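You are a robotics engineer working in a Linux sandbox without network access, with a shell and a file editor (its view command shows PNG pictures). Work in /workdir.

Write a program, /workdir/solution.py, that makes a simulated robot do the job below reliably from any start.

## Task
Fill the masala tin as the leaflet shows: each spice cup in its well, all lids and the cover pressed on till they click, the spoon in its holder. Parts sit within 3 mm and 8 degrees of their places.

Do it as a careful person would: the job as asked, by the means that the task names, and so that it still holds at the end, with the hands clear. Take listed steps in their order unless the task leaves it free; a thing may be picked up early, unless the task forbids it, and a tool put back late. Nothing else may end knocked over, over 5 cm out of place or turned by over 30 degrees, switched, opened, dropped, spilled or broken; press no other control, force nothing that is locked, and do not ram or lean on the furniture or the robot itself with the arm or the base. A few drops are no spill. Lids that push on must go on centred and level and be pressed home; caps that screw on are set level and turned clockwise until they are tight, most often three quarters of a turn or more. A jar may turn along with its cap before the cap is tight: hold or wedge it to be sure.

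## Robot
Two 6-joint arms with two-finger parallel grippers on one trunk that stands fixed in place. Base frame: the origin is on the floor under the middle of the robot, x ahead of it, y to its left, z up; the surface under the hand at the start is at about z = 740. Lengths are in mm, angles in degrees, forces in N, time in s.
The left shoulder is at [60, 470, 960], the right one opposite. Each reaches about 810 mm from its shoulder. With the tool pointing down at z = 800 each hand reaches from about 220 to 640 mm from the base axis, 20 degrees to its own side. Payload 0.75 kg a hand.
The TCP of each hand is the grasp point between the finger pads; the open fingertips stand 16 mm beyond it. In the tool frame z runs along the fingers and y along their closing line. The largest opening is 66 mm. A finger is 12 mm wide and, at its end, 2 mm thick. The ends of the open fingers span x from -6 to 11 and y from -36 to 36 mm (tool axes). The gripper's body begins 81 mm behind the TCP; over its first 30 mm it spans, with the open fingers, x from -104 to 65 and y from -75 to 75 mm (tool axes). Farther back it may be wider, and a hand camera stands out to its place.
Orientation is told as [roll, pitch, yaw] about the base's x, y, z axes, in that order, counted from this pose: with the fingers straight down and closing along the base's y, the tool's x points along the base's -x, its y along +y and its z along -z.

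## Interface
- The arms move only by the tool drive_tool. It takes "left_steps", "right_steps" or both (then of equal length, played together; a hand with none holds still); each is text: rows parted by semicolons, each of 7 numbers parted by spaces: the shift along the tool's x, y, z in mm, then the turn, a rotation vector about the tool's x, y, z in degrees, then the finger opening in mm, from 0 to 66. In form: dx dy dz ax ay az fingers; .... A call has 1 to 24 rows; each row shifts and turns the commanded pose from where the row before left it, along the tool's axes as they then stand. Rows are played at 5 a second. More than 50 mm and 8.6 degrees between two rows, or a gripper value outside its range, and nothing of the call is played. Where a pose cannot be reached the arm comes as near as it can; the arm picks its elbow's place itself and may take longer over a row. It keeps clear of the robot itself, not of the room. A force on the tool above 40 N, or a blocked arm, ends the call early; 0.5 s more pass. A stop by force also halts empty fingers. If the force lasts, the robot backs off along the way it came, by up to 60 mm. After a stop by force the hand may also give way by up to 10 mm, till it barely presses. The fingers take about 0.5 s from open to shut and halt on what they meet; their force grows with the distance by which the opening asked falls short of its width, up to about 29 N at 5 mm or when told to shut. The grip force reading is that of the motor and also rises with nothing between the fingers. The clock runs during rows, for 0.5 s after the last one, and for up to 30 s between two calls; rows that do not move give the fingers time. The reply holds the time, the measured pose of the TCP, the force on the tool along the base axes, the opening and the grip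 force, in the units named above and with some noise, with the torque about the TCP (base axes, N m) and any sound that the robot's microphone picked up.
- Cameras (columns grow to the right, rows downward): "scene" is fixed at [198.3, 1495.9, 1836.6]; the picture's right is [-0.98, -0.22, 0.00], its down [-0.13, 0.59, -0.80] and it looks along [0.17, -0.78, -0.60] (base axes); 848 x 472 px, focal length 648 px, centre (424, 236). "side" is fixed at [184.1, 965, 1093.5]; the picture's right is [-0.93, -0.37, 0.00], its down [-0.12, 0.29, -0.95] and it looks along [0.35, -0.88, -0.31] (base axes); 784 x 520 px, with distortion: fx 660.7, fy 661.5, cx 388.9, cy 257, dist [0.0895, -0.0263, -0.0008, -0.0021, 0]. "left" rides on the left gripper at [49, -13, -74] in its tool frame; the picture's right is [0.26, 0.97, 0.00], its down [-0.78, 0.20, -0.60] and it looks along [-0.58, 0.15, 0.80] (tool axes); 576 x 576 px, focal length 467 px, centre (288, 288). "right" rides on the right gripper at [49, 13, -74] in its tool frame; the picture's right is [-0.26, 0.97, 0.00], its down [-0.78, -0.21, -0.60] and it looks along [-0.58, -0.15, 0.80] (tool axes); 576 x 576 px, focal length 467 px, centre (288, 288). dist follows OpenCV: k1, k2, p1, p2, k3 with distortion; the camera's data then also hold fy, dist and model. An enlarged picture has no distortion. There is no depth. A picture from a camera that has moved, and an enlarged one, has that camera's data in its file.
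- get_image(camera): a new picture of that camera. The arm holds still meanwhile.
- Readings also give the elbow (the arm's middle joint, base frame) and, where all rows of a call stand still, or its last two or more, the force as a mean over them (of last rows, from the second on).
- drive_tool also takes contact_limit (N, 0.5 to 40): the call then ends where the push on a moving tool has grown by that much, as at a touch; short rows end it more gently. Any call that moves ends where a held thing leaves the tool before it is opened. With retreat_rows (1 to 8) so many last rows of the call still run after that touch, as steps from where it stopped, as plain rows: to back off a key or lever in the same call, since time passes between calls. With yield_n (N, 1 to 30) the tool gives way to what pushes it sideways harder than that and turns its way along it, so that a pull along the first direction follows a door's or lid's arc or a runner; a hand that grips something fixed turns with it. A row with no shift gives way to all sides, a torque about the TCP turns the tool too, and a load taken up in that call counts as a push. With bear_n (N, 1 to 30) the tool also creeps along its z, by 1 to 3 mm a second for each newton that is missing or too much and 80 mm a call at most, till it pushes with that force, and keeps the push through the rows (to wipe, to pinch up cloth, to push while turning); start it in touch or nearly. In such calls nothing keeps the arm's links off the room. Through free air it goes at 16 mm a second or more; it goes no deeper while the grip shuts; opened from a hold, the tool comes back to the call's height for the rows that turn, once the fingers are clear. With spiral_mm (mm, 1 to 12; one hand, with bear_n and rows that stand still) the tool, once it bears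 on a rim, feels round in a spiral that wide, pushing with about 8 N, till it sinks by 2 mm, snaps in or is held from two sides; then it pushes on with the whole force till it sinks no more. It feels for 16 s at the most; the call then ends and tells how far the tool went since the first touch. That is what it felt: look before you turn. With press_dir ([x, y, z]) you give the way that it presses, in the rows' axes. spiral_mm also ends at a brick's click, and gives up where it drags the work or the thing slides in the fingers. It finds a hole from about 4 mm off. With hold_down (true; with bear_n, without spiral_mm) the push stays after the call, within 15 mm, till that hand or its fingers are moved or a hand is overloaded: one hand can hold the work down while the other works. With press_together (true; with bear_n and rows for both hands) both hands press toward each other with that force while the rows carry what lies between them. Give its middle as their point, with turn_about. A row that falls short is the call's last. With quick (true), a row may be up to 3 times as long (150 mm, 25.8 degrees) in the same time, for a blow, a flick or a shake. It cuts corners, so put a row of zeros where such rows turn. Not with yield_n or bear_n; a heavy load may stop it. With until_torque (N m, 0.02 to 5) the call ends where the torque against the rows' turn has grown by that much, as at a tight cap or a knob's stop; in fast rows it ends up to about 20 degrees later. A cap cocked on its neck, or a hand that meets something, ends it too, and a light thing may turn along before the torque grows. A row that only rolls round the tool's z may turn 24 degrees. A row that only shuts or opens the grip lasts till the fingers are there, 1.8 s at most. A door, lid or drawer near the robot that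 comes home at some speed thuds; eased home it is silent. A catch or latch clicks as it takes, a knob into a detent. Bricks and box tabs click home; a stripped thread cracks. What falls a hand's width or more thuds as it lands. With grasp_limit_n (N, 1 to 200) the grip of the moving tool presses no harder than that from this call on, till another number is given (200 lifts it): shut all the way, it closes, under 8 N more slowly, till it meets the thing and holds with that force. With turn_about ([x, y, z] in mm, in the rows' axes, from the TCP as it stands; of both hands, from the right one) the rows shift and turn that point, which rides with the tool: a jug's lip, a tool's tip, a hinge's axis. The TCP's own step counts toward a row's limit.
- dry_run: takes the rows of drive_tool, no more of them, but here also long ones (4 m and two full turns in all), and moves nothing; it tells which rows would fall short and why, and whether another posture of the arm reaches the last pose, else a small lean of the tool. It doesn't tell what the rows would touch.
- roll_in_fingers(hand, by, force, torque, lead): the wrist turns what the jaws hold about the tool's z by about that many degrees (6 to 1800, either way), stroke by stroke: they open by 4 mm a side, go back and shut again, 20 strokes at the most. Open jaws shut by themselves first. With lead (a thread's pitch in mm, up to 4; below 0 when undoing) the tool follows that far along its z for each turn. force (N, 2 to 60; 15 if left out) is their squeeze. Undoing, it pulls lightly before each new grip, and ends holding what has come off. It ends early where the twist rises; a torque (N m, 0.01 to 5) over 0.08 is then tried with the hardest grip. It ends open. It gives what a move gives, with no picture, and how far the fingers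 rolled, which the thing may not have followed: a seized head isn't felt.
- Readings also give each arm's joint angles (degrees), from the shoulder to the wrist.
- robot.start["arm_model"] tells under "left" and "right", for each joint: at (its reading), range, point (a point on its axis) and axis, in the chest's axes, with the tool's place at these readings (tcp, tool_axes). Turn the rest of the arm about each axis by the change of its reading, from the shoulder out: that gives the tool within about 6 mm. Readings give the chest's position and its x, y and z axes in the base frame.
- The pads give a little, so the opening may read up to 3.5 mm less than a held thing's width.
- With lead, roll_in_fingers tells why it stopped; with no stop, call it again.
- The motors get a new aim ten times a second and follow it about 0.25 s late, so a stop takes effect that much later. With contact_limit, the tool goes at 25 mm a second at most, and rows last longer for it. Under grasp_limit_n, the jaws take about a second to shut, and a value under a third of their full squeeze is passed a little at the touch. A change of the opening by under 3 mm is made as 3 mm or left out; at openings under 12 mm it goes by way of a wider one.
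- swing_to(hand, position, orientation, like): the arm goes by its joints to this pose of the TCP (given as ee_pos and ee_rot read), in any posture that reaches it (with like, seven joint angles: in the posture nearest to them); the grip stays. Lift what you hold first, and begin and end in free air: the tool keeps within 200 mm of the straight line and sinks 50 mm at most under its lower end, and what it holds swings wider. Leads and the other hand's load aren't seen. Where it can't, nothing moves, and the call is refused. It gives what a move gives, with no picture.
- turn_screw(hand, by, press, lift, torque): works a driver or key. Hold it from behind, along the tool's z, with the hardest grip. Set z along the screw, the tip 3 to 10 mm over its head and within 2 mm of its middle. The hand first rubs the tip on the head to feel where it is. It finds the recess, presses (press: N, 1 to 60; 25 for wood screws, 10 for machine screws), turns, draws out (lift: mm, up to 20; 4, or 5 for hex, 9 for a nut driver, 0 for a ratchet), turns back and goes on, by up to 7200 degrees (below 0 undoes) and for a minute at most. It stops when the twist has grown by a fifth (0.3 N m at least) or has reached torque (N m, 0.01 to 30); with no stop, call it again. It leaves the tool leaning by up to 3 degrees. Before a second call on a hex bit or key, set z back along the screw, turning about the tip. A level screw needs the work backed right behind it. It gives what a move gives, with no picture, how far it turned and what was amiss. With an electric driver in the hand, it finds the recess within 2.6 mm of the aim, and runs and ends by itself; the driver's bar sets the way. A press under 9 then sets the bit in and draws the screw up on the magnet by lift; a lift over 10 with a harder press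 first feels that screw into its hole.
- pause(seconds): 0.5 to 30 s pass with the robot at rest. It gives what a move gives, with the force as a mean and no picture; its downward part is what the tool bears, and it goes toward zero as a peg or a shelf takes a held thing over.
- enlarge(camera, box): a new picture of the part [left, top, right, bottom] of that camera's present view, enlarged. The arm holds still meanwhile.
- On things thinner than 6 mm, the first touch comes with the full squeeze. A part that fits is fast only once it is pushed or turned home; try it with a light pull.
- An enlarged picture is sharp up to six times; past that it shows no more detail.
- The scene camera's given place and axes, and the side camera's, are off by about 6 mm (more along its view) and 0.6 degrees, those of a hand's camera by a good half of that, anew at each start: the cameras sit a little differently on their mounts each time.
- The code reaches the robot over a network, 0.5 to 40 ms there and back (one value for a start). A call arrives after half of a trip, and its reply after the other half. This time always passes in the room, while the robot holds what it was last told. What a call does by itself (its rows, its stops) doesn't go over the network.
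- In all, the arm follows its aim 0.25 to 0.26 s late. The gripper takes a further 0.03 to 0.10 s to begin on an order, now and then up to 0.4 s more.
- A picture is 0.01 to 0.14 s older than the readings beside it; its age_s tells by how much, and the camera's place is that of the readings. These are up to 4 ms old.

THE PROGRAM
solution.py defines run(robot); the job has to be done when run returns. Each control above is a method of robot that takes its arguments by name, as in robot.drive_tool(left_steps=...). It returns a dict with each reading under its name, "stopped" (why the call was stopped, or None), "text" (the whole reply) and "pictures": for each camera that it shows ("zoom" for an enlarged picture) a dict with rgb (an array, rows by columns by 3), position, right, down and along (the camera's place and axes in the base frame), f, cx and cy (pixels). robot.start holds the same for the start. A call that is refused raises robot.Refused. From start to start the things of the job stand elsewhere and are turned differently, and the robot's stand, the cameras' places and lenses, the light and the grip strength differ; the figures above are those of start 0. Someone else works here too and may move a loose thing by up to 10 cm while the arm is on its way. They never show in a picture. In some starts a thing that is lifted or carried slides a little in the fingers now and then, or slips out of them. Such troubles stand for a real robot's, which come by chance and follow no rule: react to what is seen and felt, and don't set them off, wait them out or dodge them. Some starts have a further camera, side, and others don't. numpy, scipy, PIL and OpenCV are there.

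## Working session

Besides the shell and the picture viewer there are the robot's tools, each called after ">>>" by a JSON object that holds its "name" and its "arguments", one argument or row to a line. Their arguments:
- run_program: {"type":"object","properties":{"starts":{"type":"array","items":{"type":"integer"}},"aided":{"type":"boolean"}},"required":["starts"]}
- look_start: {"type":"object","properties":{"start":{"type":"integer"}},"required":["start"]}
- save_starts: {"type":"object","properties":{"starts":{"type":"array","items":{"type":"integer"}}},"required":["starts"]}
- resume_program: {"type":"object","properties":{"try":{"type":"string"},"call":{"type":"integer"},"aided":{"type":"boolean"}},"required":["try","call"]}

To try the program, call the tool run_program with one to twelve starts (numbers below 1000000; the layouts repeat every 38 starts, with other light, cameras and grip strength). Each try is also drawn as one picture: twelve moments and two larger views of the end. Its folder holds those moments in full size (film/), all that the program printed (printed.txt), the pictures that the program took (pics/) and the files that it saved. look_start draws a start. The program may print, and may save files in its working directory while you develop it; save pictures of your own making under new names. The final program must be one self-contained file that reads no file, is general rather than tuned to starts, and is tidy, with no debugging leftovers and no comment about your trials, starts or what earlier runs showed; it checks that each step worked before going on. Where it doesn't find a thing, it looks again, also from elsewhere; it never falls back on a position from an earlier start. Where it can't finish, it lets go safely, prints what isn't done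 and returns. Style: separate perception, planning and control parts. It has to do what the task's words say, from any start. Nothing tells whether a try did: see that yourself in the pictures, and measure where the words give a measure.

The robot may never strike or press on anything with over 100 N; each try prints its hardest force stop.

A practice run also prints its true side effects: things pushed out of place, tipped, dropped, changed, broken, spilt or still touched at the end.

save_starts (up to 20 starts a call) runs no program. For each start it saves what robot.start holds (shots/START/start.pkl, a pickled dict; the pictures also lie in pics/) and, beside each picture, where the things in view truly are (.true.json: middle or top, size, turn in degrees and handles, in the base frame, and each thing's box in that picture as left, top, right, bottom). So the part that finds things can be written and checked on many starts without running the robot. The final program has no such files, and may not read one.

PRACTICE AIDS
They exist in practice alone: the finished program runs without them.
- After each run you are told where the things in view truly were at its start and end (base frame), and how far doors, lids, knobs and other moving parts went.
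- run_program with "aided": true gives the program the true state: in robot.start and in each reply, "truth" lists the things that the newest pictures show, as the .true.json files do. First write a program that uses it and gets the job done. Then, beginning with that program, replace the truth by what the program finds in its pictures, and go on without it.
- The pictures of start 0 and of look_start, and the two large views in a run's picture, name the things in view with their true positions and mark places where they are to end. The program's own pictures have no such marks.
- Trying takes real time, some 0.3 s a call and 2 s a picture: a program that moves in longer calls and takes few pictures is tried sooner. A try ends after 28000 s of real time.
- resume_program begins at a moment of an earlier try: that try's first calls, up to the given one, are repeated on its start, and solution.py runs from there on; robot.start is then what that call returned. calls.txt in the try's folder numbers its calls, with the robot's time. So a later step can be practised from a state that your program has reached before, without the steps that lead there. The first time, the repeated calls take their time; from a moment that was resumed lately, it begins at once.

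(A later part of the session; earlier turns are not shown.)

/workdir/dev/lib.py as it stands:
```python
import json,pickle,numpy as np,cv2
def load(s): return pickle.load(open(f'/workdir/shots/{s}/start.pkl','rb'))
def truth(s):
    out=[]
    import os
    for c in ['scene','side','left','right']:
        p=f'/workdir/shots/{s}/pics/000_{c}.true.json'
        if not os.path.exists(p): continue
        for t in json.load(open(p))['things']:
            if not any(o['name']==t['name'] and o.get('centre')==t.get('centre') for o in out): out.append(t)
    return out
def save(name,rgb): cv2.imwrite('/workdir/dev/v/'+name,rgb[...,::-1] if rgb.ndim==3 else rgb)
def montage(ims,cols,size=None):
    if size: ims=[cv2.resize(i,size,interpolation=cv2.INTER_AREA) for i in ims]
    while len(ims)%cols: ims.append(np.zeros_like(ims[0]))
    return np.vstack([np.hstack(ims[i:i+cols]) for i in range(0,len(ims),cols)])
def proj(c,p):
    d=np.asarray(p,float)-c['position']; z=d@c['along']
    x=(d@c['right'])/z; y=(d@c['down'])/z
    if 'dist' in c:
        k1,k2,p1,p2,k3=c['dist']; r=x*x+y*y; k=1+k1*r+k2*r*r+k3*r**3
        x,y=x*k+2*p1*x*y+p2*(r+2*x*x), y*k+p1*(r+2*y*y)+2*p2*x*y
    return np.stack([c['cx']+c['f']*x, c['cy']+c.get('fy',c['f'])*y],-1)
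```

View /workdir/dev/v/l0.png

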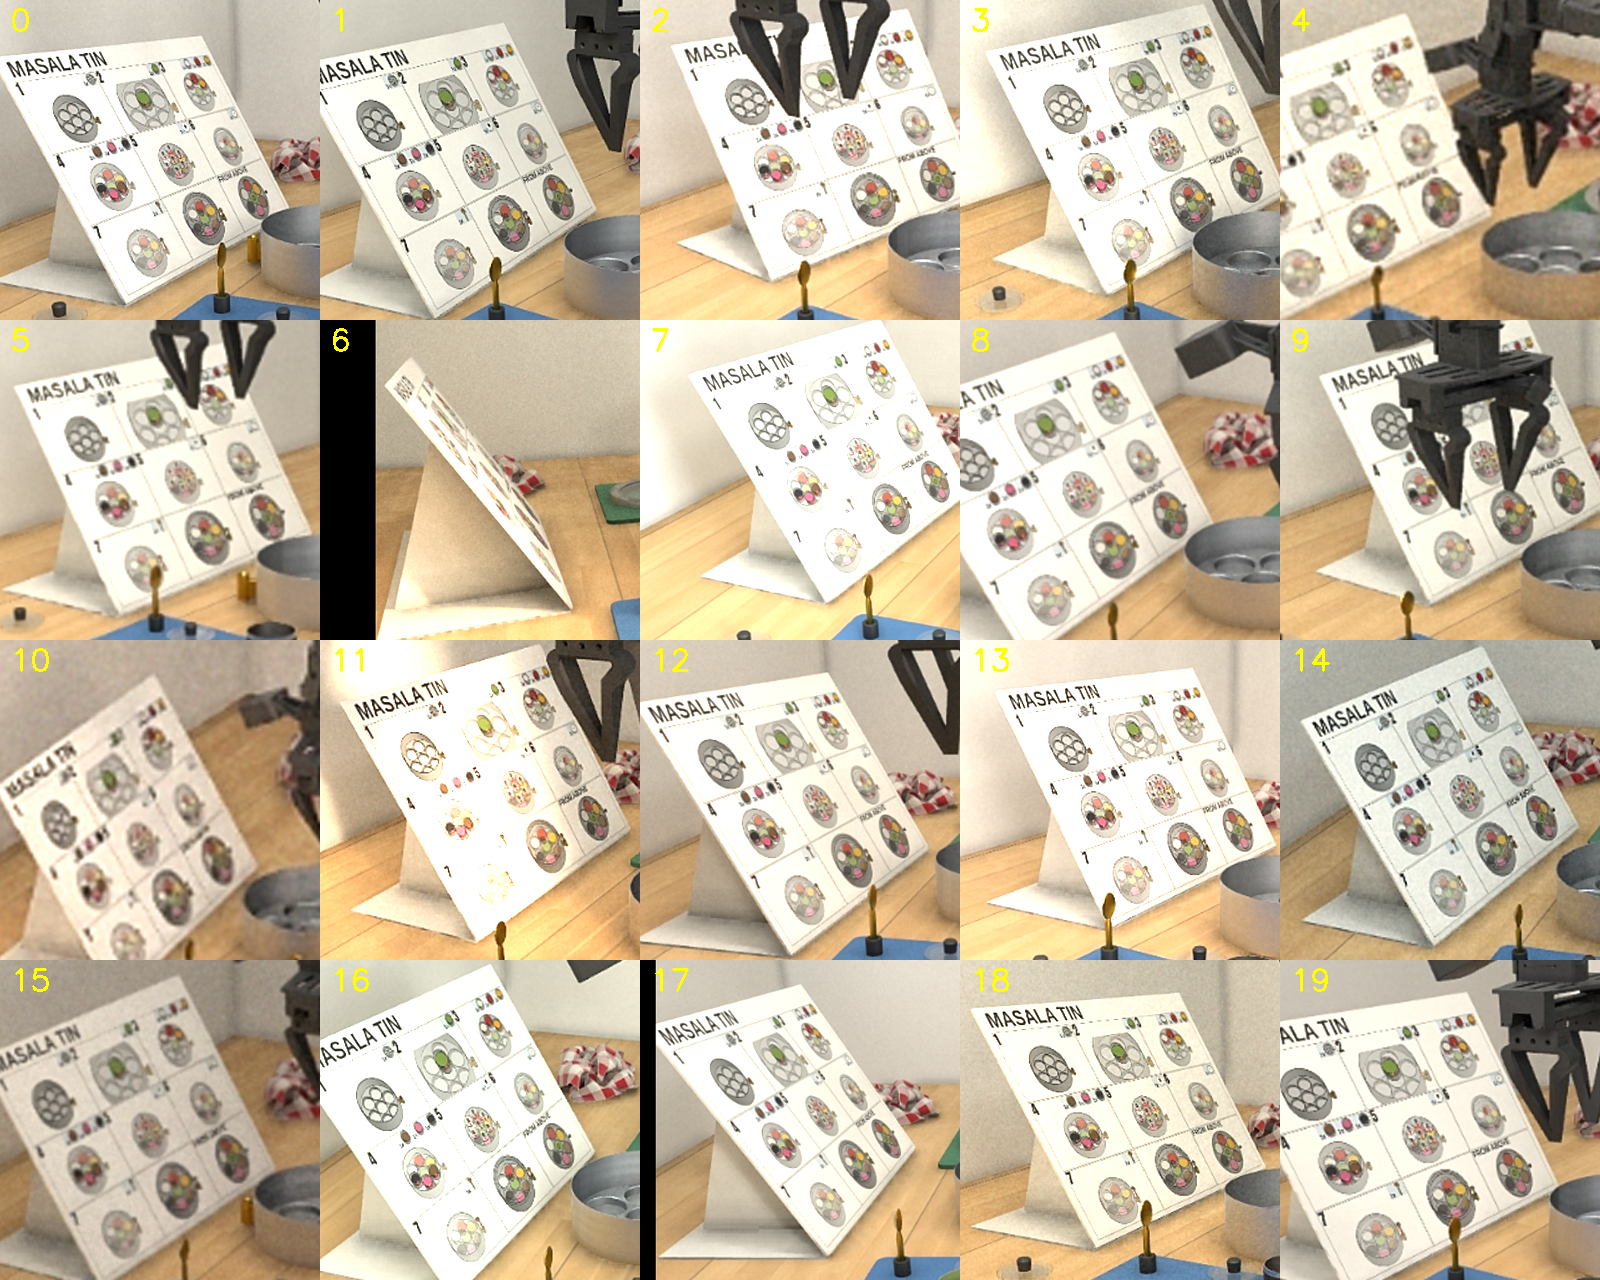

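View /workdir/dev/v/l1.png

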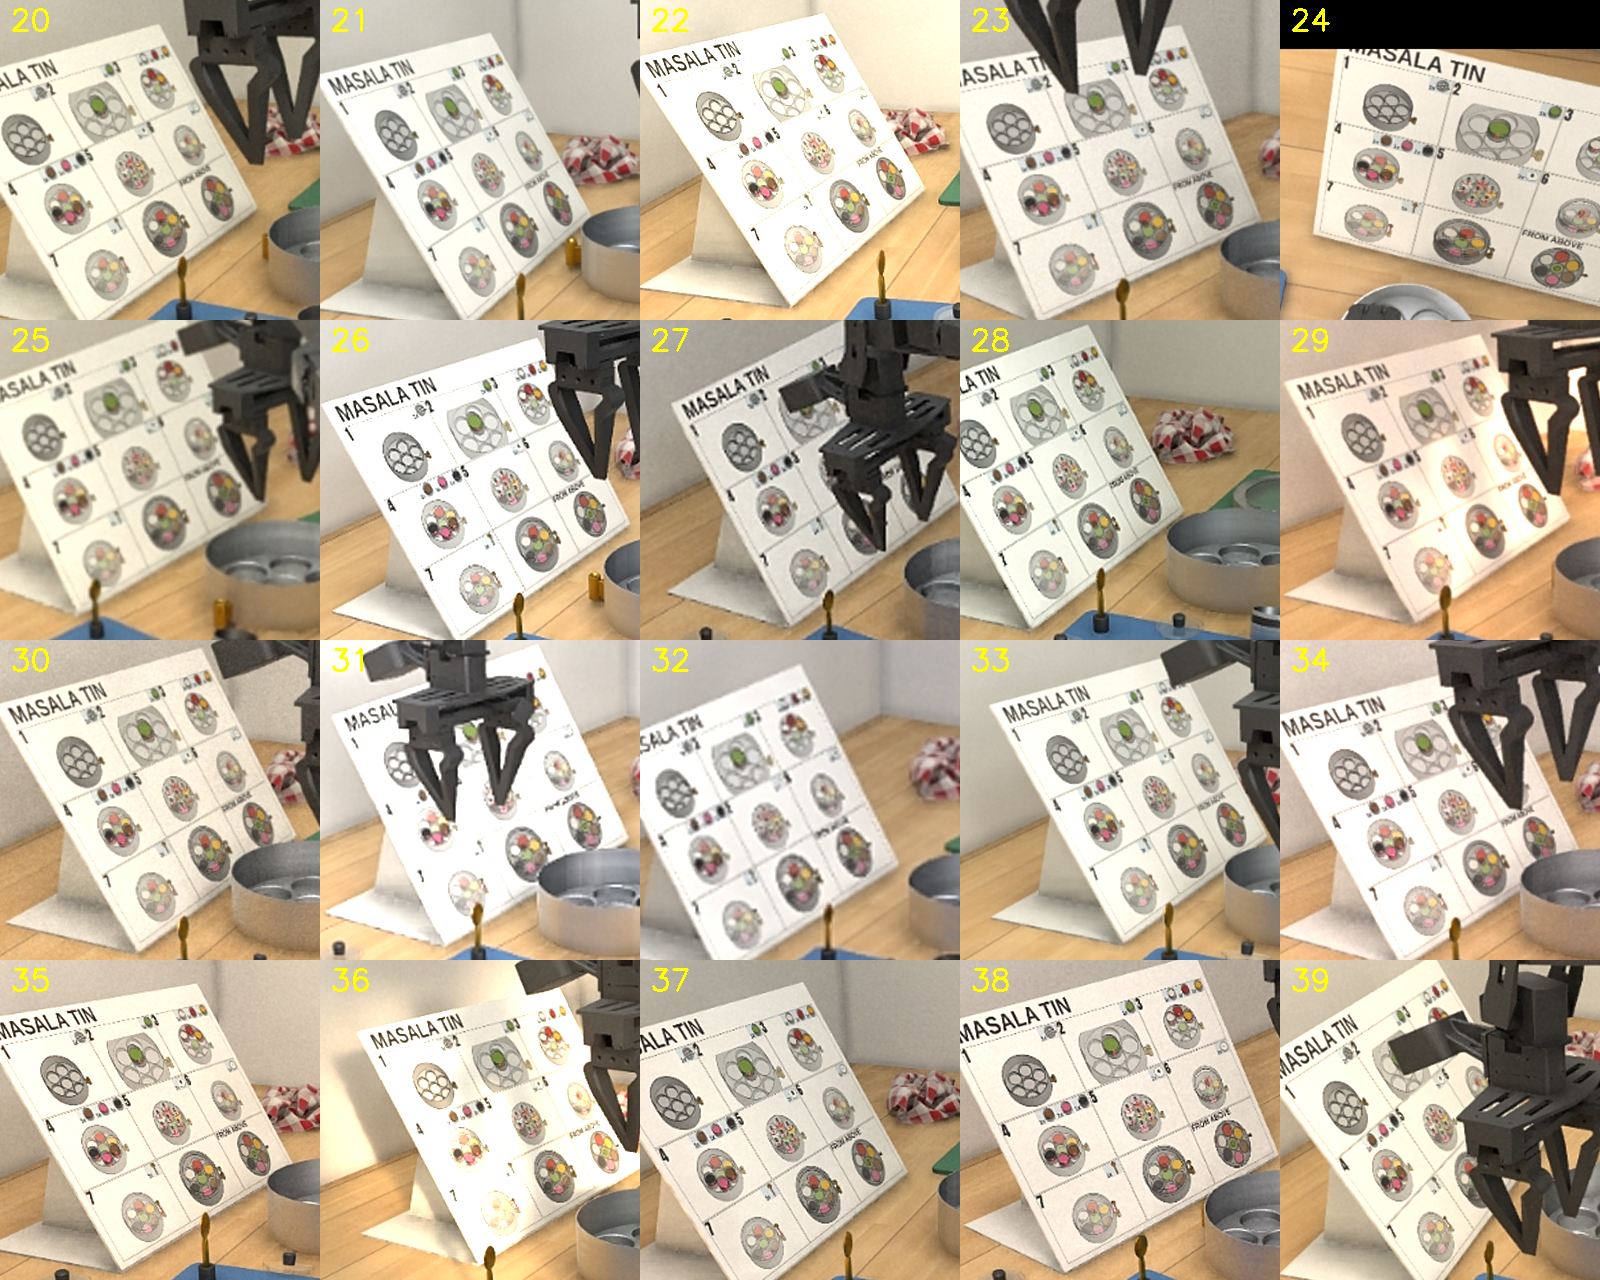

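```bash
cd /workdir; cat > solution.py <<'E'
import numpy as np, time, os, pickle
from scipy.spatial.transform import Rotation as Rot
R0=np.diag([-1.,1,-1])
def rot(rpy): return Rot.from_euler('xyz',rpy,degrees=True).as_matrix()@R0
def rpy(R): return Rot.from_matrix(R@R0).as_euler('xyz',degrees=True)
class Arm:
    def __init__(s,robot,side):
        s.robot=robot; s.side=side; s.r=robot.start
        s.p=np.array(s.r[side+'_ee_pos']); s.R=rot(s.r[side+'_ee_rot']); s.g=66
    def go(s,p,R=None,g=None,step=30,hold=0,**kw):
        R=s.R if R is None else R; g=s.g if g is None else g
        p=np.array(p,float)
        rv=Rot.from_matrix(s.R.T@R).as_rotvec(degrees=True)
        n=max(1,int(np.ceil(max(np.linalg.norm(p-s.p)/step,np.linalg.norm(rv)/8))))
        rows=[]; Rc=s.R; d=(p-s.p)/n
        for i in range(n):
            rows.append(list(Rc.T@d)+list(rv/n)+[g]); Rc=Rc@Rot.from_rotvec(rv/n,degrees=True).as_matrix()
        rows+=[[0]*6+[g]]*hold
        t=time.time()
        s.r=s.robot.drive_tool(**{s.side+'_steps':';'.join(' '.join('%.3f'%v for v in r) for r in rows)},**kw)
        s.p,s.R,s.g=p,R,g
        r=s.r;k=s.side
        print('%.1f'%r['clock'],'cmd',p.round(1),rpy(R).round(1),'err',(np.array(r[k+'_ee_pos'])-p).round(1),(r[k+'_ee_rot']-rpy(R)).round(1),'F',r[k+'_wrist_force'],'q',r[k+'_joint angles'],r['stopped'],list(r['pictures']),'%.1fs'%(time.time()-t))
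        return r
def run(robot):
    print(os.getcwd(), os.cpu_count())
    L=Arm(robot,'left')
    r=L.go(L.p); print(r['text'])
    r=L.go(L.p)
    r=L.go([400,300,950]); print(r['text'])
    for i in range(3): L.go(L.p)
    for i in range(6): L.go(L.p+[1,0,0])
    for i in range(10): L.go(L.p+[-1,0,0])
    for i in range(6): L.go(L.p+[0,1,0])
    for i in range(10): L.go(L.p+[0,-1,0])
    for i in range(8): L.go(L.p+[0,0,2])
    for i in range(10): L.go(L.p+[0,0,-2])
    t=time.time(); r=robot.get_image(camera='left'); print(r['text'],time.time()-t, list(r))
    L.go([510,50,900],rot([0,0,-45]))
    robot.get_image(camera='left')
    robot.enlarge(camera='side',box=[280,50,580,310])
    L.go([510,50,850],rot([0,0,-45]),g=54)
    robot.get_image(camera='left')
    L.go([510,50,850],rot([0,0,20]),g=12)
    robot.get_image(camera='left')
    robot.enlarge(camera='side',box=[300,80,500,280])
    L.go([510,50,850],rot([0,0,-70]),g=54)
    robot.get_image(camera='left')
    robot.enlarge(camera='side',box=[300,80,500,280])
    L.go([510,50,850],rot([0,0,-70]),g=0)
    robot.get_image(camera='left')
    print(robot.dry_run(left_steps='-400 0 0 0 0 0 66')['text'])
E
```

```text
(no output)
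```

>>> {"name": "run_program", "arguments": {
  "starts": [0],
  "aided": true
}}

```text
start 0: the program ran to its end; ended at 51 s after 71 calls; force stops 0; side effects: none; picture: runs/005_start0/film.png
truly, at the start (base frame, mm): round spice tin middle [523.0, 50.0, 772.0], turned 3.0 degrees; cardamom cup middle [413.0, 315.0, 766.0], turned -90.0 degrees; turmeric cup middle [292.0, 197.0, 766.0], turned -93.0 degrees; chilli cup middle [501.0, 431.0, 766.0], turned 91.0 degrees; rock salt cup middle [324.0, 497.0, 758.0], turned -1.0 degrees; mustard seed cup middle [413.0, 230.0, 766.0], turned -90.0 degrees; rose petal cup middle [329.0, 315.0, 766.0], turned -90.0 degrees; cumin cup middle [413.0, 400.0, 766.0], turned -90.0 degrees; brass spice spoon middle [581.0, 230.0, 787.0], turned -90.0 degrees; clear cup lid middle [507.0, 333.0, 759.0], turned -145.0 degrees; clear cup lid middle [500.0, 250.0, 759.0], turned -97.0 degrees; clear cup lid middle [600.0, 400.0, 759.0], turned -30.0 degrees; clear cup lid middle [734.0, 305.0, 751.0], turned -92.0 degrees; clear cup lid middle [344.0, -137.0, 757.0], turned -158.0 degrees; clear cup lid middle [297.0, -273.0, 759.0], turned 11.0 degrees; clear cup lid middle [285.0, -385.0, 758.0], turned -120.0 degrees
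truly, at the end (base frame, mm): round spice tin middle [523.0, 50.0, 772.0], turned 3.0 degrees; cardamom cup middle [413.0, 315.0, 766.0], turned -90.0 degrees; turmeric cup middle [292.0, 197.0, 766.0], turned -93.0 degrees; chilli cup middle [501.0, 431.0, 766.0], turned 91.0 degrees; rock salt cup middle [324.0, 497.0, 758.0], turned -1.0 degrees; mustard seed cup middle [413.0, 230.0, 766.0], turned -90.0 degrees; rose petal cup middle [329.0, 315.0, 766.0], turned -90.0 degrees; cumin cup middle [413.0, 400.0, 766.0], turned -90.0 degrees; brass spice spoon middle [581.0, 230.0, 787.0], turned -90.0 degrees; clear cup lid middle [507.0, 333.0, 759.0], turned -145.0 degrees; clear cup lid middle [500.0, 250.0, 759.0], turned -97.0 degrees; clear cup lid middle [600.0, 400.0, 759.0], turned -30.0 degrees; clear cup lid middle [734.0, 305.0, 751.0], turned -92.0 degrees; clear cup lid middle [344.0, -137.0, 757.0], turned -158.0 degrees; clear cup lid middle [297.0, -273.0, 759.0], turned 11.0 degrees; clear cup lid middle [285.0, -385.0, 758.0], turned -120.0 degrees
 [0.7 0.7 0. ] F [2.2, -1.1, -2.0] q [27.3, 7.5, 0.0, 100.2, -0.1, 74.1, 27.2] None [] 1.7s
35.2 cmd [396. 296. 962.] [0.2 0.8 0. ] err [ 0.8  0.6 -3. ] [0.5 0.4 0. ] F [5.0, -1.9, 0.8] q [27.3, 7.4, 0.0, 100.2, -0.1, 73.7, 27.2] None [] 1.0s
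35.9 cmd [396. 296. 960.] [0.2 0.8 0. ] err [ 1.8  0.2 -1.2] [0.3 0.1 0. ] F [4.4, -1.1, 0.8] q [27.3, 7.4, 0.0, 100.3, -0.1, 73.4, 27.2] None [] 0.8s
36.6 cmd [396. 296. 958.] [0.2 0.8 0. ] err [ 2.1 -0.3  0. ] [ 0.2 -0.1  0. ] F [5.4, -2.8, 2.4] q [27.3, 7.4, 0.0, 100.5, -0.1, 73.0, 27.3] None [] 0.8s
37.3 cmd [396. 296. 956.] [0.2 0.8 0. ] err [ 1.9 -0.1  0.3] [ 0.2 -0.2  0. ] F [4.0, -3.0, 1.8] q [27.3, 7.4, 0.0, 100.8, -0.1, 72.6, 27.3] None [] 1.2s
38.0 cmd [396. 296. 954.] [0.2 0.8 0. ] err [ 2.2 -0.2  1.8] [ 0.2 -0.3  0. ] F [2.4, -2.8, 2.3] q [27.3, 7.4, 0.0, 100.9, -0.1, 72.4, 27.3] None [] 0.8s
38.8 cmd [396. 296. 952.] [0.2 0.8 0. ] err [ 2.  -0.3  2.7] [ 0.1 -0.4  0. ] F [4.2, -1.2, 3.2] q [27.3, 7.4, 0.0, 101.2, -0.1, 72.0, 27.3] None [] 1.2s
39.5 cmd [396. 296. 950.] [0.2 0.8 0. ] err [1.6 0.  3. ] [ 0.1 -0.4  0. ] F [2.2, -1.1, 2.8] q [27.3, 7.4, 0.0, 101.5, -0.1, 71.6, 27.3] None [] 0.8s
40.2 cmd [396. 296. 948.] [0.2 0.8 0. ] err [ 1.9 -0.2  4. ] [ 0.  -0.6  0. ] F [1.9, -1.3, 2.9] q [27.3, 7.4, 0.0, 101.7, -0.1, 71.3, 27.3] None [] 1.5s
40.9 cmd [396. 296. 946.] [0.2 0.8 0. ] err [1.7 0.  4.6] [ 0.  -0.6  0. ] F [-0.3, 0.1, 2.3] q [27.3, 7.4, 0.0, 101.9, -0.1, 70.9, 27.3] None [] 1.2s
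taken 1.3982269763946533 ['stopped', 'text', 'taken', 'truth', 'pictures']
43.3 cmd [510.  50. 900.] [  0.   0. -45.] err [-10.9  28.1   8.8] [ 0.3 -0.4  5.1] F [-3.0, 4.3, 1.2] q [41.9, 63.3, 0.0, 13.9, -0.3, 102.5, 1.8] None [] 2.9s
44.3 cmd [510.  50. 850.] [  0.   0. -45.] err [-14.1  30.7  -2.4] [0.3 1.2 5. ] F [3.0, -3.5, -0.3] q [41.9, 59.7, 0.0, 32.6, -0.3, 88.9, 1.8] None [] 1.2s
46.7 cmd [510.  50. 850.] [ 0.  0. 20.] err [-13.   29.8  -2.8] [0.9 0.  4.7] F [1.5, -1.5, -0.2] q [41.9, 59.7, 0.0, 32.8, -0.3, 88.3, 66.5] None [] 3.4s
49.6 cmd [510.  50. 850.] [  0.   0. -70.] err [-12.7  29.7  -3. ] [0.1 0.7 5.4] F [9.7, -9.4, 0.2] q [41.9, 59.6, 0.0, 33.0, -0.4, 88.1, -22.7] None [] 3.8s
50.5 cmd [510.  50. 850.] [  0.   0. -70.] err [-12.7  29.7  -2.9] [0.1 0.7 5.1] F [3.5, -2.7, -1.6] q [41.9, 59.6, 0.0, 32.9, -0.4, 88.1, -23.0] None [] 1.3s
left hand would fall short: row 1 (row 1: joint 2 at its end (1 is at the shoulder); short by 389.0 mm and 0.0 degrees; no clear posture reaches the last pose from here)
```

```bash
cd /workdir; cat runs/005_start0/printed.txt | cut -c1-200 | head -120; cd dev; cat >> lib.py <<'E'
import glob
def pics(run,pat='*'): return [f for f in sorted(glob.glob(f'/workdir/runs/{run}*/pics/{pat}.png')) if '/000_' not in f]
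def rd(f): return cv2.imread(f)[...,::-1].copy()
E
python3 -c "
from lib import *
f=pics('005');print(f)
save('z.png',montage([rd(x) for x in pics('005','*left')],3))
save('z2.png',montage([rd(x) for x in pics('005','*zoom')],2))
"
```

```text
/workdir/runs/005_start0 2
1.3 cmd [ 403.5  347.7 1077.6] [0.2 0.8 0. ] err [ 0.2 -0.1 -0.1] [ 0.1 -0.  -0.1] F [1.6, -1.3, 1.8] q [19.6, 1.7, 0.0, 84.6, 0.0, 94.6, 19.5] None [] 1.4s
clock: 1.3
left_ee_pos: [403.7, 347.6, 1077.5]
left_ee_rot: [0.3, 0.8, -0.1]
left_wrist_force: [1.6, -1.3, 1.8]
left_mean force: [1.89, -0.56, 0.93]
left_torque: [-0.01, 0.14, -0.03]
left_gripper_width: 66.0
left_gripper_force: 0.1
left_joint angles: [19.6, 1.7, 0.0, 84.6, 0.0, 94.6, 19.5]
left_elbow: [124.1, 447.1, 1257.8]
right_ee_pos: [346.6, -62.4, 1011.0]
right_ee_rot: [-0.8, 0.6, 0.4]
right_wrist_force: [2.3, 2.9, 1.2]
right_mean force: [1.92, 2.77, 1.74]
right_torque: [-0.18, 0.05, -0.02]
right_gripper_width: 66.0
right_gripper_force: 0.1
right_joint angles: [54.9, 30.2, 0.0, 55.7, 0.0, 95.1, 54.4]
right_elbow: [176.1, -304.0, 1189.0]
left joints allow a turn about the tool's z of: [190.0, -150.0]
chest position: [-0.0, -0.0, 960.0]
chest axes: [[1.0, 0.0, 0.0], [0.0, 1.0, 0.0], [0.0, 0.0, 1.0]]
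2.0 cmd [ 403.5  347.7 1077.6] [0.2 0.8 0. ] err [ 0.1 -0.1 -0.1] [ 0.1 -0.  -0.1] F [2.1, -1.1, 0.4] q [19.6, 1.7, 0.0, 84.6, 0.0, 94.6, 19.5] None [] 0.7s
3.5 cmd [400. 300. 950.] [0.2 0.8 0. ] err [ 1.4 -0.6  5.5] [-0.1 -0.6 -0.1] F [1.8, -0.1, 3.0] q [26.5, 7.4, 0.0, 101.0, 0.0, 71.8, 26.4] None [] 2.3s
clock: 3.5
left_ee_pos: [401.4, 299.4, 955.5]
left_ee_rot: [0.1, 0.2, -0.1]
left_wrist_force: [1.8, -0.1, 3.0]
left_torque: [0.04, 0.14, 0.0]
left_gripper_width: 66.0
left_gripper_force: 0.0
left_joint angles: [26.5, 7.4, 0.0, 101.0, 0.0, 71.8, 26.4]
left_elbow: [147.0, 426.0, 1250.0]
right_ee_pos: [346.6, -62.5, 1010.9]
right_ee_rot: [-0.8, 0.6, 0.4]
right_wrist_force: [0.4, 1.5, 1.4]
right_torque: [-0.14, 0.0, 0.01]
right_gripper_width: 66.0
right_gripper_force: 0.3
right_joint angles: [54.9, 30.2, 0.0, 55.7, 0.0, 95.1, 54.4]
right_elbow: [176.1, -304.0, 1189.0]
left joints allow a turn about the tool's z of: [200.0, -140.0]
chest position: [-0.0, -0.0, 960.0]
chest axes: [[1.0, 0.0, 0.0], [0.0, 1.0, 0.0], [0.0, 0.0, 1.0]]
4.2 cmd [400. 300. 950.] [0.2 0.8 0. ] err [ 1.3 -0.6  4.3] [-0.1 -0.6 -0.1] F [0.2, -0.5, 2.5] q [26.6, 7.5, 0.0, 101.1, 0.0, 71.7, 26.4] None [] 1.0s
4.9 cmd [400. 300. 950.] [0.2 0.8 0. ] err [ 1.2 -0.5  4.2] [-0.1 -0.6 -0.1] F [0.3, -0.2, 3.7] q [26.6, 7.5, 0.0, 101.1, 0.0, 71.7, 26.4] None [] 1.2s
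5.6 cmd [400. 300. 950.] [0.2 0.8 0. ] err [ 1.2 -0.5  4.1] [-0.1 -0.6 -0.1] F [0.3, 0.3, 2.3] q [26.6, 7.5, 0.0, 101.1, 0.0, 71.7, 26.4] None [] 0.8s
6.3 cmd [401. 300. 950.] [0.2 0.8 0. ] err [ 0.1 -0.5  3.1] [ 0.  -0.4 -0.1] F [-1.3, 1.3, 2.5] q [26.6, 7.6, 0.0, 101.1, 0.0, 71.7, 26.4] None [] 1.5s
7.0 cmd [402. 300. 950.] [0.2 0.8 0. ] err [-0.8 -0.4  2.4] [ 0.1 -0.3 -0.1] F [-2.3, 1.3, 1.5] q [26.6, 7.7, 0.0, 101.1, 0.0, 71.7, 26.4] None [] 1.2s
7.7 cmd [403. 300. 950.] [0.2 0.8 0. ] err [-1.8 -0.6  0.8] [ 0.2 -0.1 -0.1] F [-4.9, 3.3, -0.5] q [26.6, 8.0, 0.0, 101.1, 0.0, 71.7, 26.4] None [] 0.9s
8.4 cmd [404. 300. 950.] [0.2 0.8 0. ] err [-2.7 -0.5 -0.3] [ 0.2 -0.  -0.1] F [-6.2, 2.8, -0.9] q [26.6, 8.2, 0.0, 101.1, 0.0, 71.7, 26.4] None [] 1.2s
9.1 cmd [405. 300. 950.] [0.2 0.8 0. ] err [-2.4 -0.4  0. ] [ 0.2 -0.1 -0.1] F [-7.3, 3.0, -0.7] q [26.5, 8.3, 0.0, 100.9, 0.0, 71.7, 26.3] None [] 0.8s
9.8 cmd [406. 300. 950.] [0.2 0.8 0. ] err [-1.7 -0.6  0. ] [ 0.1 -0.2 -0.1] F [-7.1, 2.2, -2.0] q [26.4, 8.5, 0.0, 100.6, 0.0, 71.7, 26.2] None [] 0.7s
10.5 cmd [405. 300. 950.] [0.2 0.8 0. ] err [-0.6 -0.6  0.1] [ 0.1 -0.2 -0.1] F [-1.4, 0.1, 0.2] q [26.4, 8.5, 0.0, 100.6, 0.0, 71.7, 26.2] None [] 0.8s
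11.2 cmd [404. 300. 950.] [0.2 0.8 0. ] err [ 0.4 -0.6  0.1] [ 0.1 -0.2 -0.1] F [0.3, -0.4, 0.8] q [26.4, 8.5, 0.0, 100.6, 0.0, 71.7, 26.2] None [] 1.2s
11.9 cmd [403. 300. 950.] [0.2 0.8 0. ] err [ 1.4 -0.6  0.1] [ 0.1 -0.2 -0.1] F [2.8, -0.9, 0.6] q [26.4, 8.5, 0.0, 100.6, 0.0, 71.7, 26.2] None [] 1.8s
12.6 cmd [402. 300. 950.] [0.2 0.8 0. ] err [ 2.4 -0.5  0. ] [ 0.2 -0.2 -0.1] F [4.3, -1.6, 2.1] q [26.4, 8.5, 0.0, 100.6, 0.0, 71.7, 26.2] None [] 0.7s
13.3 cmd [401. 300. 950.] [0.2 0.8 0. ] err [ 2.2 -0.2 -0.6] [ 0.2 -0.   0. ] F [5.8, -2.5, 1.5] q [26.4, 8.5, 0.0, 100.8, 0.0, 71.7, 26.3] None [] 0.8s
14.1 cmd [400. 300. 950.] [0.2 0.8 0. ] err [ 2.   0.1 -2. ] [0.3 0.2 0. ] F [7.1, -3.2, 1.2] q [26.4, 8.5, 0.0, 101.0, 0.0, 71.7, 26.4] None [] 0.8s
14.8 cmd [399. 300. 950.] [0.2 0.8 0. ] err [ 2.3  0.5 -2.9] [0.4 0.3 0. ] F [6.6, -3.6, 1.1] q [26.4, 8.5, 0.0, 101.2, 0.0, 71.6, 26.4] None [] 1.1s
15.5 cmd [398. 300. 950.] [0.2 0.8 0. ] err [ 1.8  1.  -3.6] [0.5 0.5 0. ] F [8.0, -3.4, 0.0] q [26.5, 8.4, 0.0, 101.5, 0.0, 71.6, 26.4] None [] 1.1s
16.2 cmd [397. 300. 950.] [0.2 0.8 0. ] err [ 2.5  0.7 -3.5] [0.5 0.4 0. ] F [8.1, -2.9, 0.4] q [26.5, 8.3, 0.0, 101.6, 0.0, 71.6, 26.5] None [] 0.9s
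16.9 cmd [396. 300. 950.] [0.2 0.8 0. ] err [ 2.2  0.  -3.4] [0.5 0.4 0. ] F [8.3, -4.2, 0.7] q [26.7, 8.2, 0.0, 101.7, 0.0, 71.5, 26.6] None [] 0.8s
17.6 cmd [396. 301. 950.] [0.2 0.8 0. ] err [ 1.4 -0.8 -3. ] [0.5 0.4 0. ] F [8.2, -3.4, 0.3] q [26.7, 8.0, 0.0, 101.9, 0.0, 71.5, 26.6] None [] 1.5s
18.3 cmd [396. 302. 950.] [0.2 0.8 0. ] err [ 1.3 -1.5 -4. ] [0.5 0.4 0. ] F [7.6, -4.9, 0.3] q [26.7, 8.0, 0.0, 102.1, 0.0, 71.3, 26.6] None [] 0.9s
19.0 cmd [396. 303. 950.] [0.2 0.8 0. ] err [ 1.3 -1.9 -3.4] [0.4 0.4 0. ] F [7.1, -3.8, 0.3] q [26.6, 7.9, 0.0, 102.1, 0.0, 71.3, 26.5] None [] 1.1s
19.7 cmd [396. 304. 950.] [0.2 0.8 0. ] err [ 1.7 -2.4 -3.3] [ 0.4  0.3 -0.1] F [7.0, -4.1, 0.1] q [26.5, 7.8, 0.0, 102.2, 0.0, 71.3, 26.4] None [] 0.9s
20.4 cmd [396. 305. 950.] [0.2 0.8 0. ] err [ 1.4 -1.5 -3.7] [ 0.5  0.4 -0.1] F [8.3, -4.6, 0.7] q [26.3, 7.8, 0.0, 102.4, 0.0, 71.3, 26.2] None [] 0.8s
21.1 cmd [396. 306. 950.] [0.2 0.8 0. ] err [ 1.6 -2.  -3.3] [ 0.4  0.3 -0.1] F [7.8, -3.5, -0.6] q [26.2, 7.7, 0.0, 102.4, 0.0, 71.2, 26.1] None [] 0.9s
21.8 cmd [396. 305. 950.] [0.2 0.8 0. ] err [ 1.5 -0.9 -3.7] [ 0.4  0.4 -0.1] F [7.9, -4.2, 0.0] q [26.2, 7.7, 0.0, 102.5, 0.0, 71.2, 26.1] None [] 1.2s
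22.5 cmd [396. 304. 950.] [0.2 0.8 0. ] err [ 1.5  0.2 -3.7] [ 0.4  0.4 -0.1] F [6.0, -2.9, -0.9] q [26.2, 7.6, 0.0, 102.5, 0.0, 71.2, 26.1] None [] 0.9s
23.2 cmd [396. 303. 950.] [0.2 0.8 0. ] err [ 1.4  1.2 -3.7] [ 0.4  0.4 -0.1] F [4.6, -2.3, -1.0] q [26.2, 7.6, 0.0, 102.6, 0.0, 71.2, 26.1] None [] 1.5s
23.9 cmd [396. 302. 950.] [0.2 0.8 0. ] err [ 0.9  1.4 -4. ] [0.4 0.4 0. ] F [2.9, -0.2, -2.2] q [26.3, 7.6, 0.0, 102.6, 0.0, 71.2, 26.3] None [] 0.8s
24.6 cmd [396. 301. 950.] [0.2 0.8 0. ] err [ 0.4  1.8 -3.6] [0.4 0.3 0. ] F [2.8, -1.1, -2.0] q [26.5, 7.6, 0.0, 102.5, 0.0, 71.2, 26.4] None [] 0.9s
25.3 cmd [396. 300. 950.] [0.2 0.8 0. ] err [ 0.   1.5 -3.5] [0.4 0.3 0. ] F [0.8, 0.0, -2.6] q [26.7, 7.6, 0.0, 102.5, 0.0, 71.2, 26.6] None [] 0.9s
26.0 cmd [396. 299. 950.] [0.2 0.8 0. ] err [-0.2  2.  -3.3] [0.4 0.3 0. ] F [-0.7, 0.9, -2.5] q [26.7, 7.6, 0.0, 102.5, 0.0, 71.2, 26.7] None [] 0.9s
26.8 cmd [396. 298. 950.] [0.2 0.8 0. ] err [-0.4  2.5 -3.2] [0.4 0.3 0. ] F [-1.5, 1.3, -3.4] q [26.8, 7.6, 0.0, 102.5, 0.0, 71.2, 26.8] None [] 0.9s
27.4 cmd [396. 297. 950.] [0.2 0.8 0. ] err [-0.8  2.4 -3.1] [0.4 0.3 0. ] F [-4.0, 2.2, -3.0] q [27.0, 7.6, 0.0, 102.5, 0.0, 71.2, 27.0] None [] 0.7s
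28.2 cmd [396. 296. 950.] [0.2 0.8 0. ] err [-1.5  1.8 -2.8] [0.4 0.2 0. ] F [-2.5, 2.0, -2.1] q [27.2, 7.6, 0.0, 102.4, 0.0, 71.2, 27.2] None [] 1.1s
28.9 cmd [396. 296. 952.] [0.2 0.8 0. ] err [-0.7  1.7 -2.8] [0.4 0.2 0. ] F [-3.6, 2.1, -3.8] q [27.2, 7.6, 0.0, 102.1, 0.0, 71.6, 27.2] None [] 1.7s
29.6 cmd [396. 296. 954.] [0.2 0.8 0. ] err [-1.5  2.  -4.8] [0.5 0.4 0. ] F [-1.4, 1.8, -3.6] q [27.2, 7.6, 0.0, 102.0, 0.0, 71.9, 27.2] None [] 1.0s
30.3 cmd [396. 296. 956.] [0.2 0.8 0. ] err [-0.8  1.5 -4.7] [0.5 0.4 0. ] F [-1.5, 1.4, -4.9] q [27.2, 7.6, 0.0, 101.6, 0.0, 72.3, 27.2] None [] 0.7s
31.0 cmd [396. 296. 958.] [0.2 0.8 0. ] err [-0.5  1.3 -4.6] [0.5 0.5 0. ] F [-2.5, 1.7, -3.5] q [27.2, 7.6, 0.0, 101.2, -0.1, 72.7, 27.2] None [] 1.0s
31.7 cmd [396. 296. 960.] [0.2 0.8 0. ] err [-1.1  1.8 -6.3] [0.6 0.7 0. ] F [0.0, 1.7, -4.0] q [27.2, 7.6, 0.0, 101.2, -0.1, 73.0, 27.2] None [] 0.8s
32.4 cmd [396. 296. 962.] [0.2 0.8 0. ] err [-0.4  1.4 -7. ] [0.6 0.6 0. ] F [-0.8, 1.2, -3.8] q [27.3, 7.5, 0.0, 100.9, -0.1, 73.3, 27.2] None [] 0.6s
33.1 cmd [396. 296. 964.] [0.2 0.8 0. ] err [-0.3  1.4 -7.1] [0.6 0.7 0. ] F [1.8, -1.1, -4.4] q [27.3, 7.5, 0.0, 100.6, -0.1, 73.6, 27.2] None [] 0.9s
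33.8 cmd [396. 296. 966.] [0.2 0.8 0. ] err [-0.5  1.2 -7.4] [0.7 0.8 0. ] F [-0.1, 0.1, -3.4] q [27.3, 7.5, 0.0, 100.3, -0.1, 74.1, 27.2] None [] 1.3s
34.5 cmd [396. 296. 964.] [0.2 0.8 0. ] err [-0.2  1.  -5. ] [0.7 0.7 0. ] F [2.2, -1.1, -2.0] q [27.3, 7.5, 0.0, 100.2, -0.1, 74.1, 27.2] None [] 1.7s
35.2 cmd [396. 296. 962.] [0.2 0.8 0. ] err [ 0.8  0.6 -3. ] [0.5 0.4 0. ] F [5.0, -1.9, 0.8] q [27.3, 7.4, 0.0, 100.2, -0.1, 73.7, 27.2] None [] 1.0s
35.9 cmd [396. 296. 960.] [0.2 0.8 0. ] err [ 1.8  0.2 -1.2] [0.3 0.1 0. ] F [4.4, -1.1, 0.8] q [27.3, 7.4, 0.0, 100.3, -0.1, 73.4, 27.2] None [] 0.8s
36.6 cmd [396. 296. 958.] [0.2 0.8 0. ] err [ 2.1 -0.3  0. ] [ 0.2 -0.1  0. ] F [5.4, -2.8, 2.4] q [27.3, 7.4, 0.0, 100.5, -0.1, 73.0, 27.3] None [] 0.8s
37.3 cmd [396. 296. 956.] [0.2 0.8 0. ] err [ 1.9 -0.1  0.3] [ 0.2 -0.2  0. ] F [4.0, -3.0, 1.8] q [27.3, 7.4, 0.0, 100.8, -0.1, 72.6, 27.3] None [] 1.2s
38.0 cmd [396. 296. 954.] [0.2 0.8 0. ] err [ 2.2 -0.2  1.8] [ 0.2 -0.3  0. ] F [2.4, -2.8, 2.3] q [27.3, 7.4, 0.0, 100.9, -0.1, 72.4, 27.3] None [] 0.8s
38.8 cmd [396. 296. 952.] [0.2 0.8 0. ] err [ 2.  -0.3  2.7] [ 0.1 -0.4  0. ] F [4.2, -1.2, 3.2] q [27.3, 7.4, 0.0, 101.2, -0.1, 72.0, 27.3] None [] 1.2s
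39.5 cmd [396. 296. 950.] [0.2 0.8 0. ] err [1.6 0.  3. ] [ 0.1 -0.4  0. ] F [2.2, -1.1, 2.8] q [27.3, 7.4, 0.0, 101.5, -0.1, 71.6, 27.3] None [] 0.8s
40.2 cmd [396. 296. 948.] [0.2 0.8 0. ] err [ 1.9 -0.2  4. ] [ 0.  -0.6  0. ] F [1.9, -1.3, 2.9] q [27.3, 7.4, 0.0, 101.7, -0.1, 71.3, 27.3] None [] 1.5s
40.9 cmd [396. 296. 946.] [0.2 0.8 0. ] err [1.7 0.  4.6] [ 0.  -0.6  0. ] F [-0.3, 0.1, 2.3] q [27.3, 7.4, 0.0, 101.9, -0.1, 70.9, 27.3] None [] 1.2s
taken 1.3982269763946533 ['stopped', 'text', 'taken', 'truth', 'pictures']
43.3 cmd [510.  50. 900.] [  0.   0. -45.] err [-10.9  28.1   8.8] [ 0.3 -0.4  5.1] F [-3.0, 4.3, 1.2] q [41.9, 63.3, 0.0, 13.9, -0.3, 102.5, 1.8] None [] 2.9s
44.3 cmd [510.  50. 850.] [  0.   0. -45.] err [-14.1  30.7  -2.4] [0.3 1.2 5. ] F [3.0, -3.5, -0.3] q [41.9, 59.7, 0.0, 32.6, -0.3, 88.9, 1.8] None [] 1.2s
46.7 cmd [510.  50. 850.] [ 0.  0. 20.] err [-13.   29.8  -2.8] [0.9 0.  4.7] F [1.5, -1.5, -0.2] q [41.9, 59.7, 0.0, 32.8, -0.3, 88.3, 66.5] None [] 3.4s
49.6 cmd [510.  50. 850.] [  0.   0. -70.] err [-12.7  29.7  -3. ] [0.1 0.7 5.4] F [9.7, -9.4, 0.2] q [41.9, 59.6, 0.0, 33.0, -0.4, 88.1, -22.7] None [] 3.8s
50.5 cmd [510.  50. 850.] [  0.   0. -70.] err [-12.7  29.7  -2.9] [0.1 0.7 5.1] F [3.5, -2.7, -1.6] q [41.9, 59.6, 0.0, 32.9, -0.4, 88.1, -23.0] None [] 1.3s
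left hand would fall short: row 1 (row 1: joint 2 at its end (1 is at the shoulder); short by 389.0 mm and 0.0 degrees; no clear posture reaches the last pose from here)
['/workdir/runs/005_start0/pics/064_left.png', '/workdir/runs/005_start0/pics/066_left.png', '/workdir/runs/005_start0/pics/067_zoom.png', '/workdir/runs/005_start0/pics/069_left.png', '/workdir/runs/005_start0/pics/072_left.png', '/workdir/runs/005_start0/pics/073_zoom.png', '/workdir/runs/005_start0/pics/075_left.png', '/workdir/runs/005_start0/pics/076_zoom.png', '/workdir/runs/005_start0/pics/078_left.png']
```

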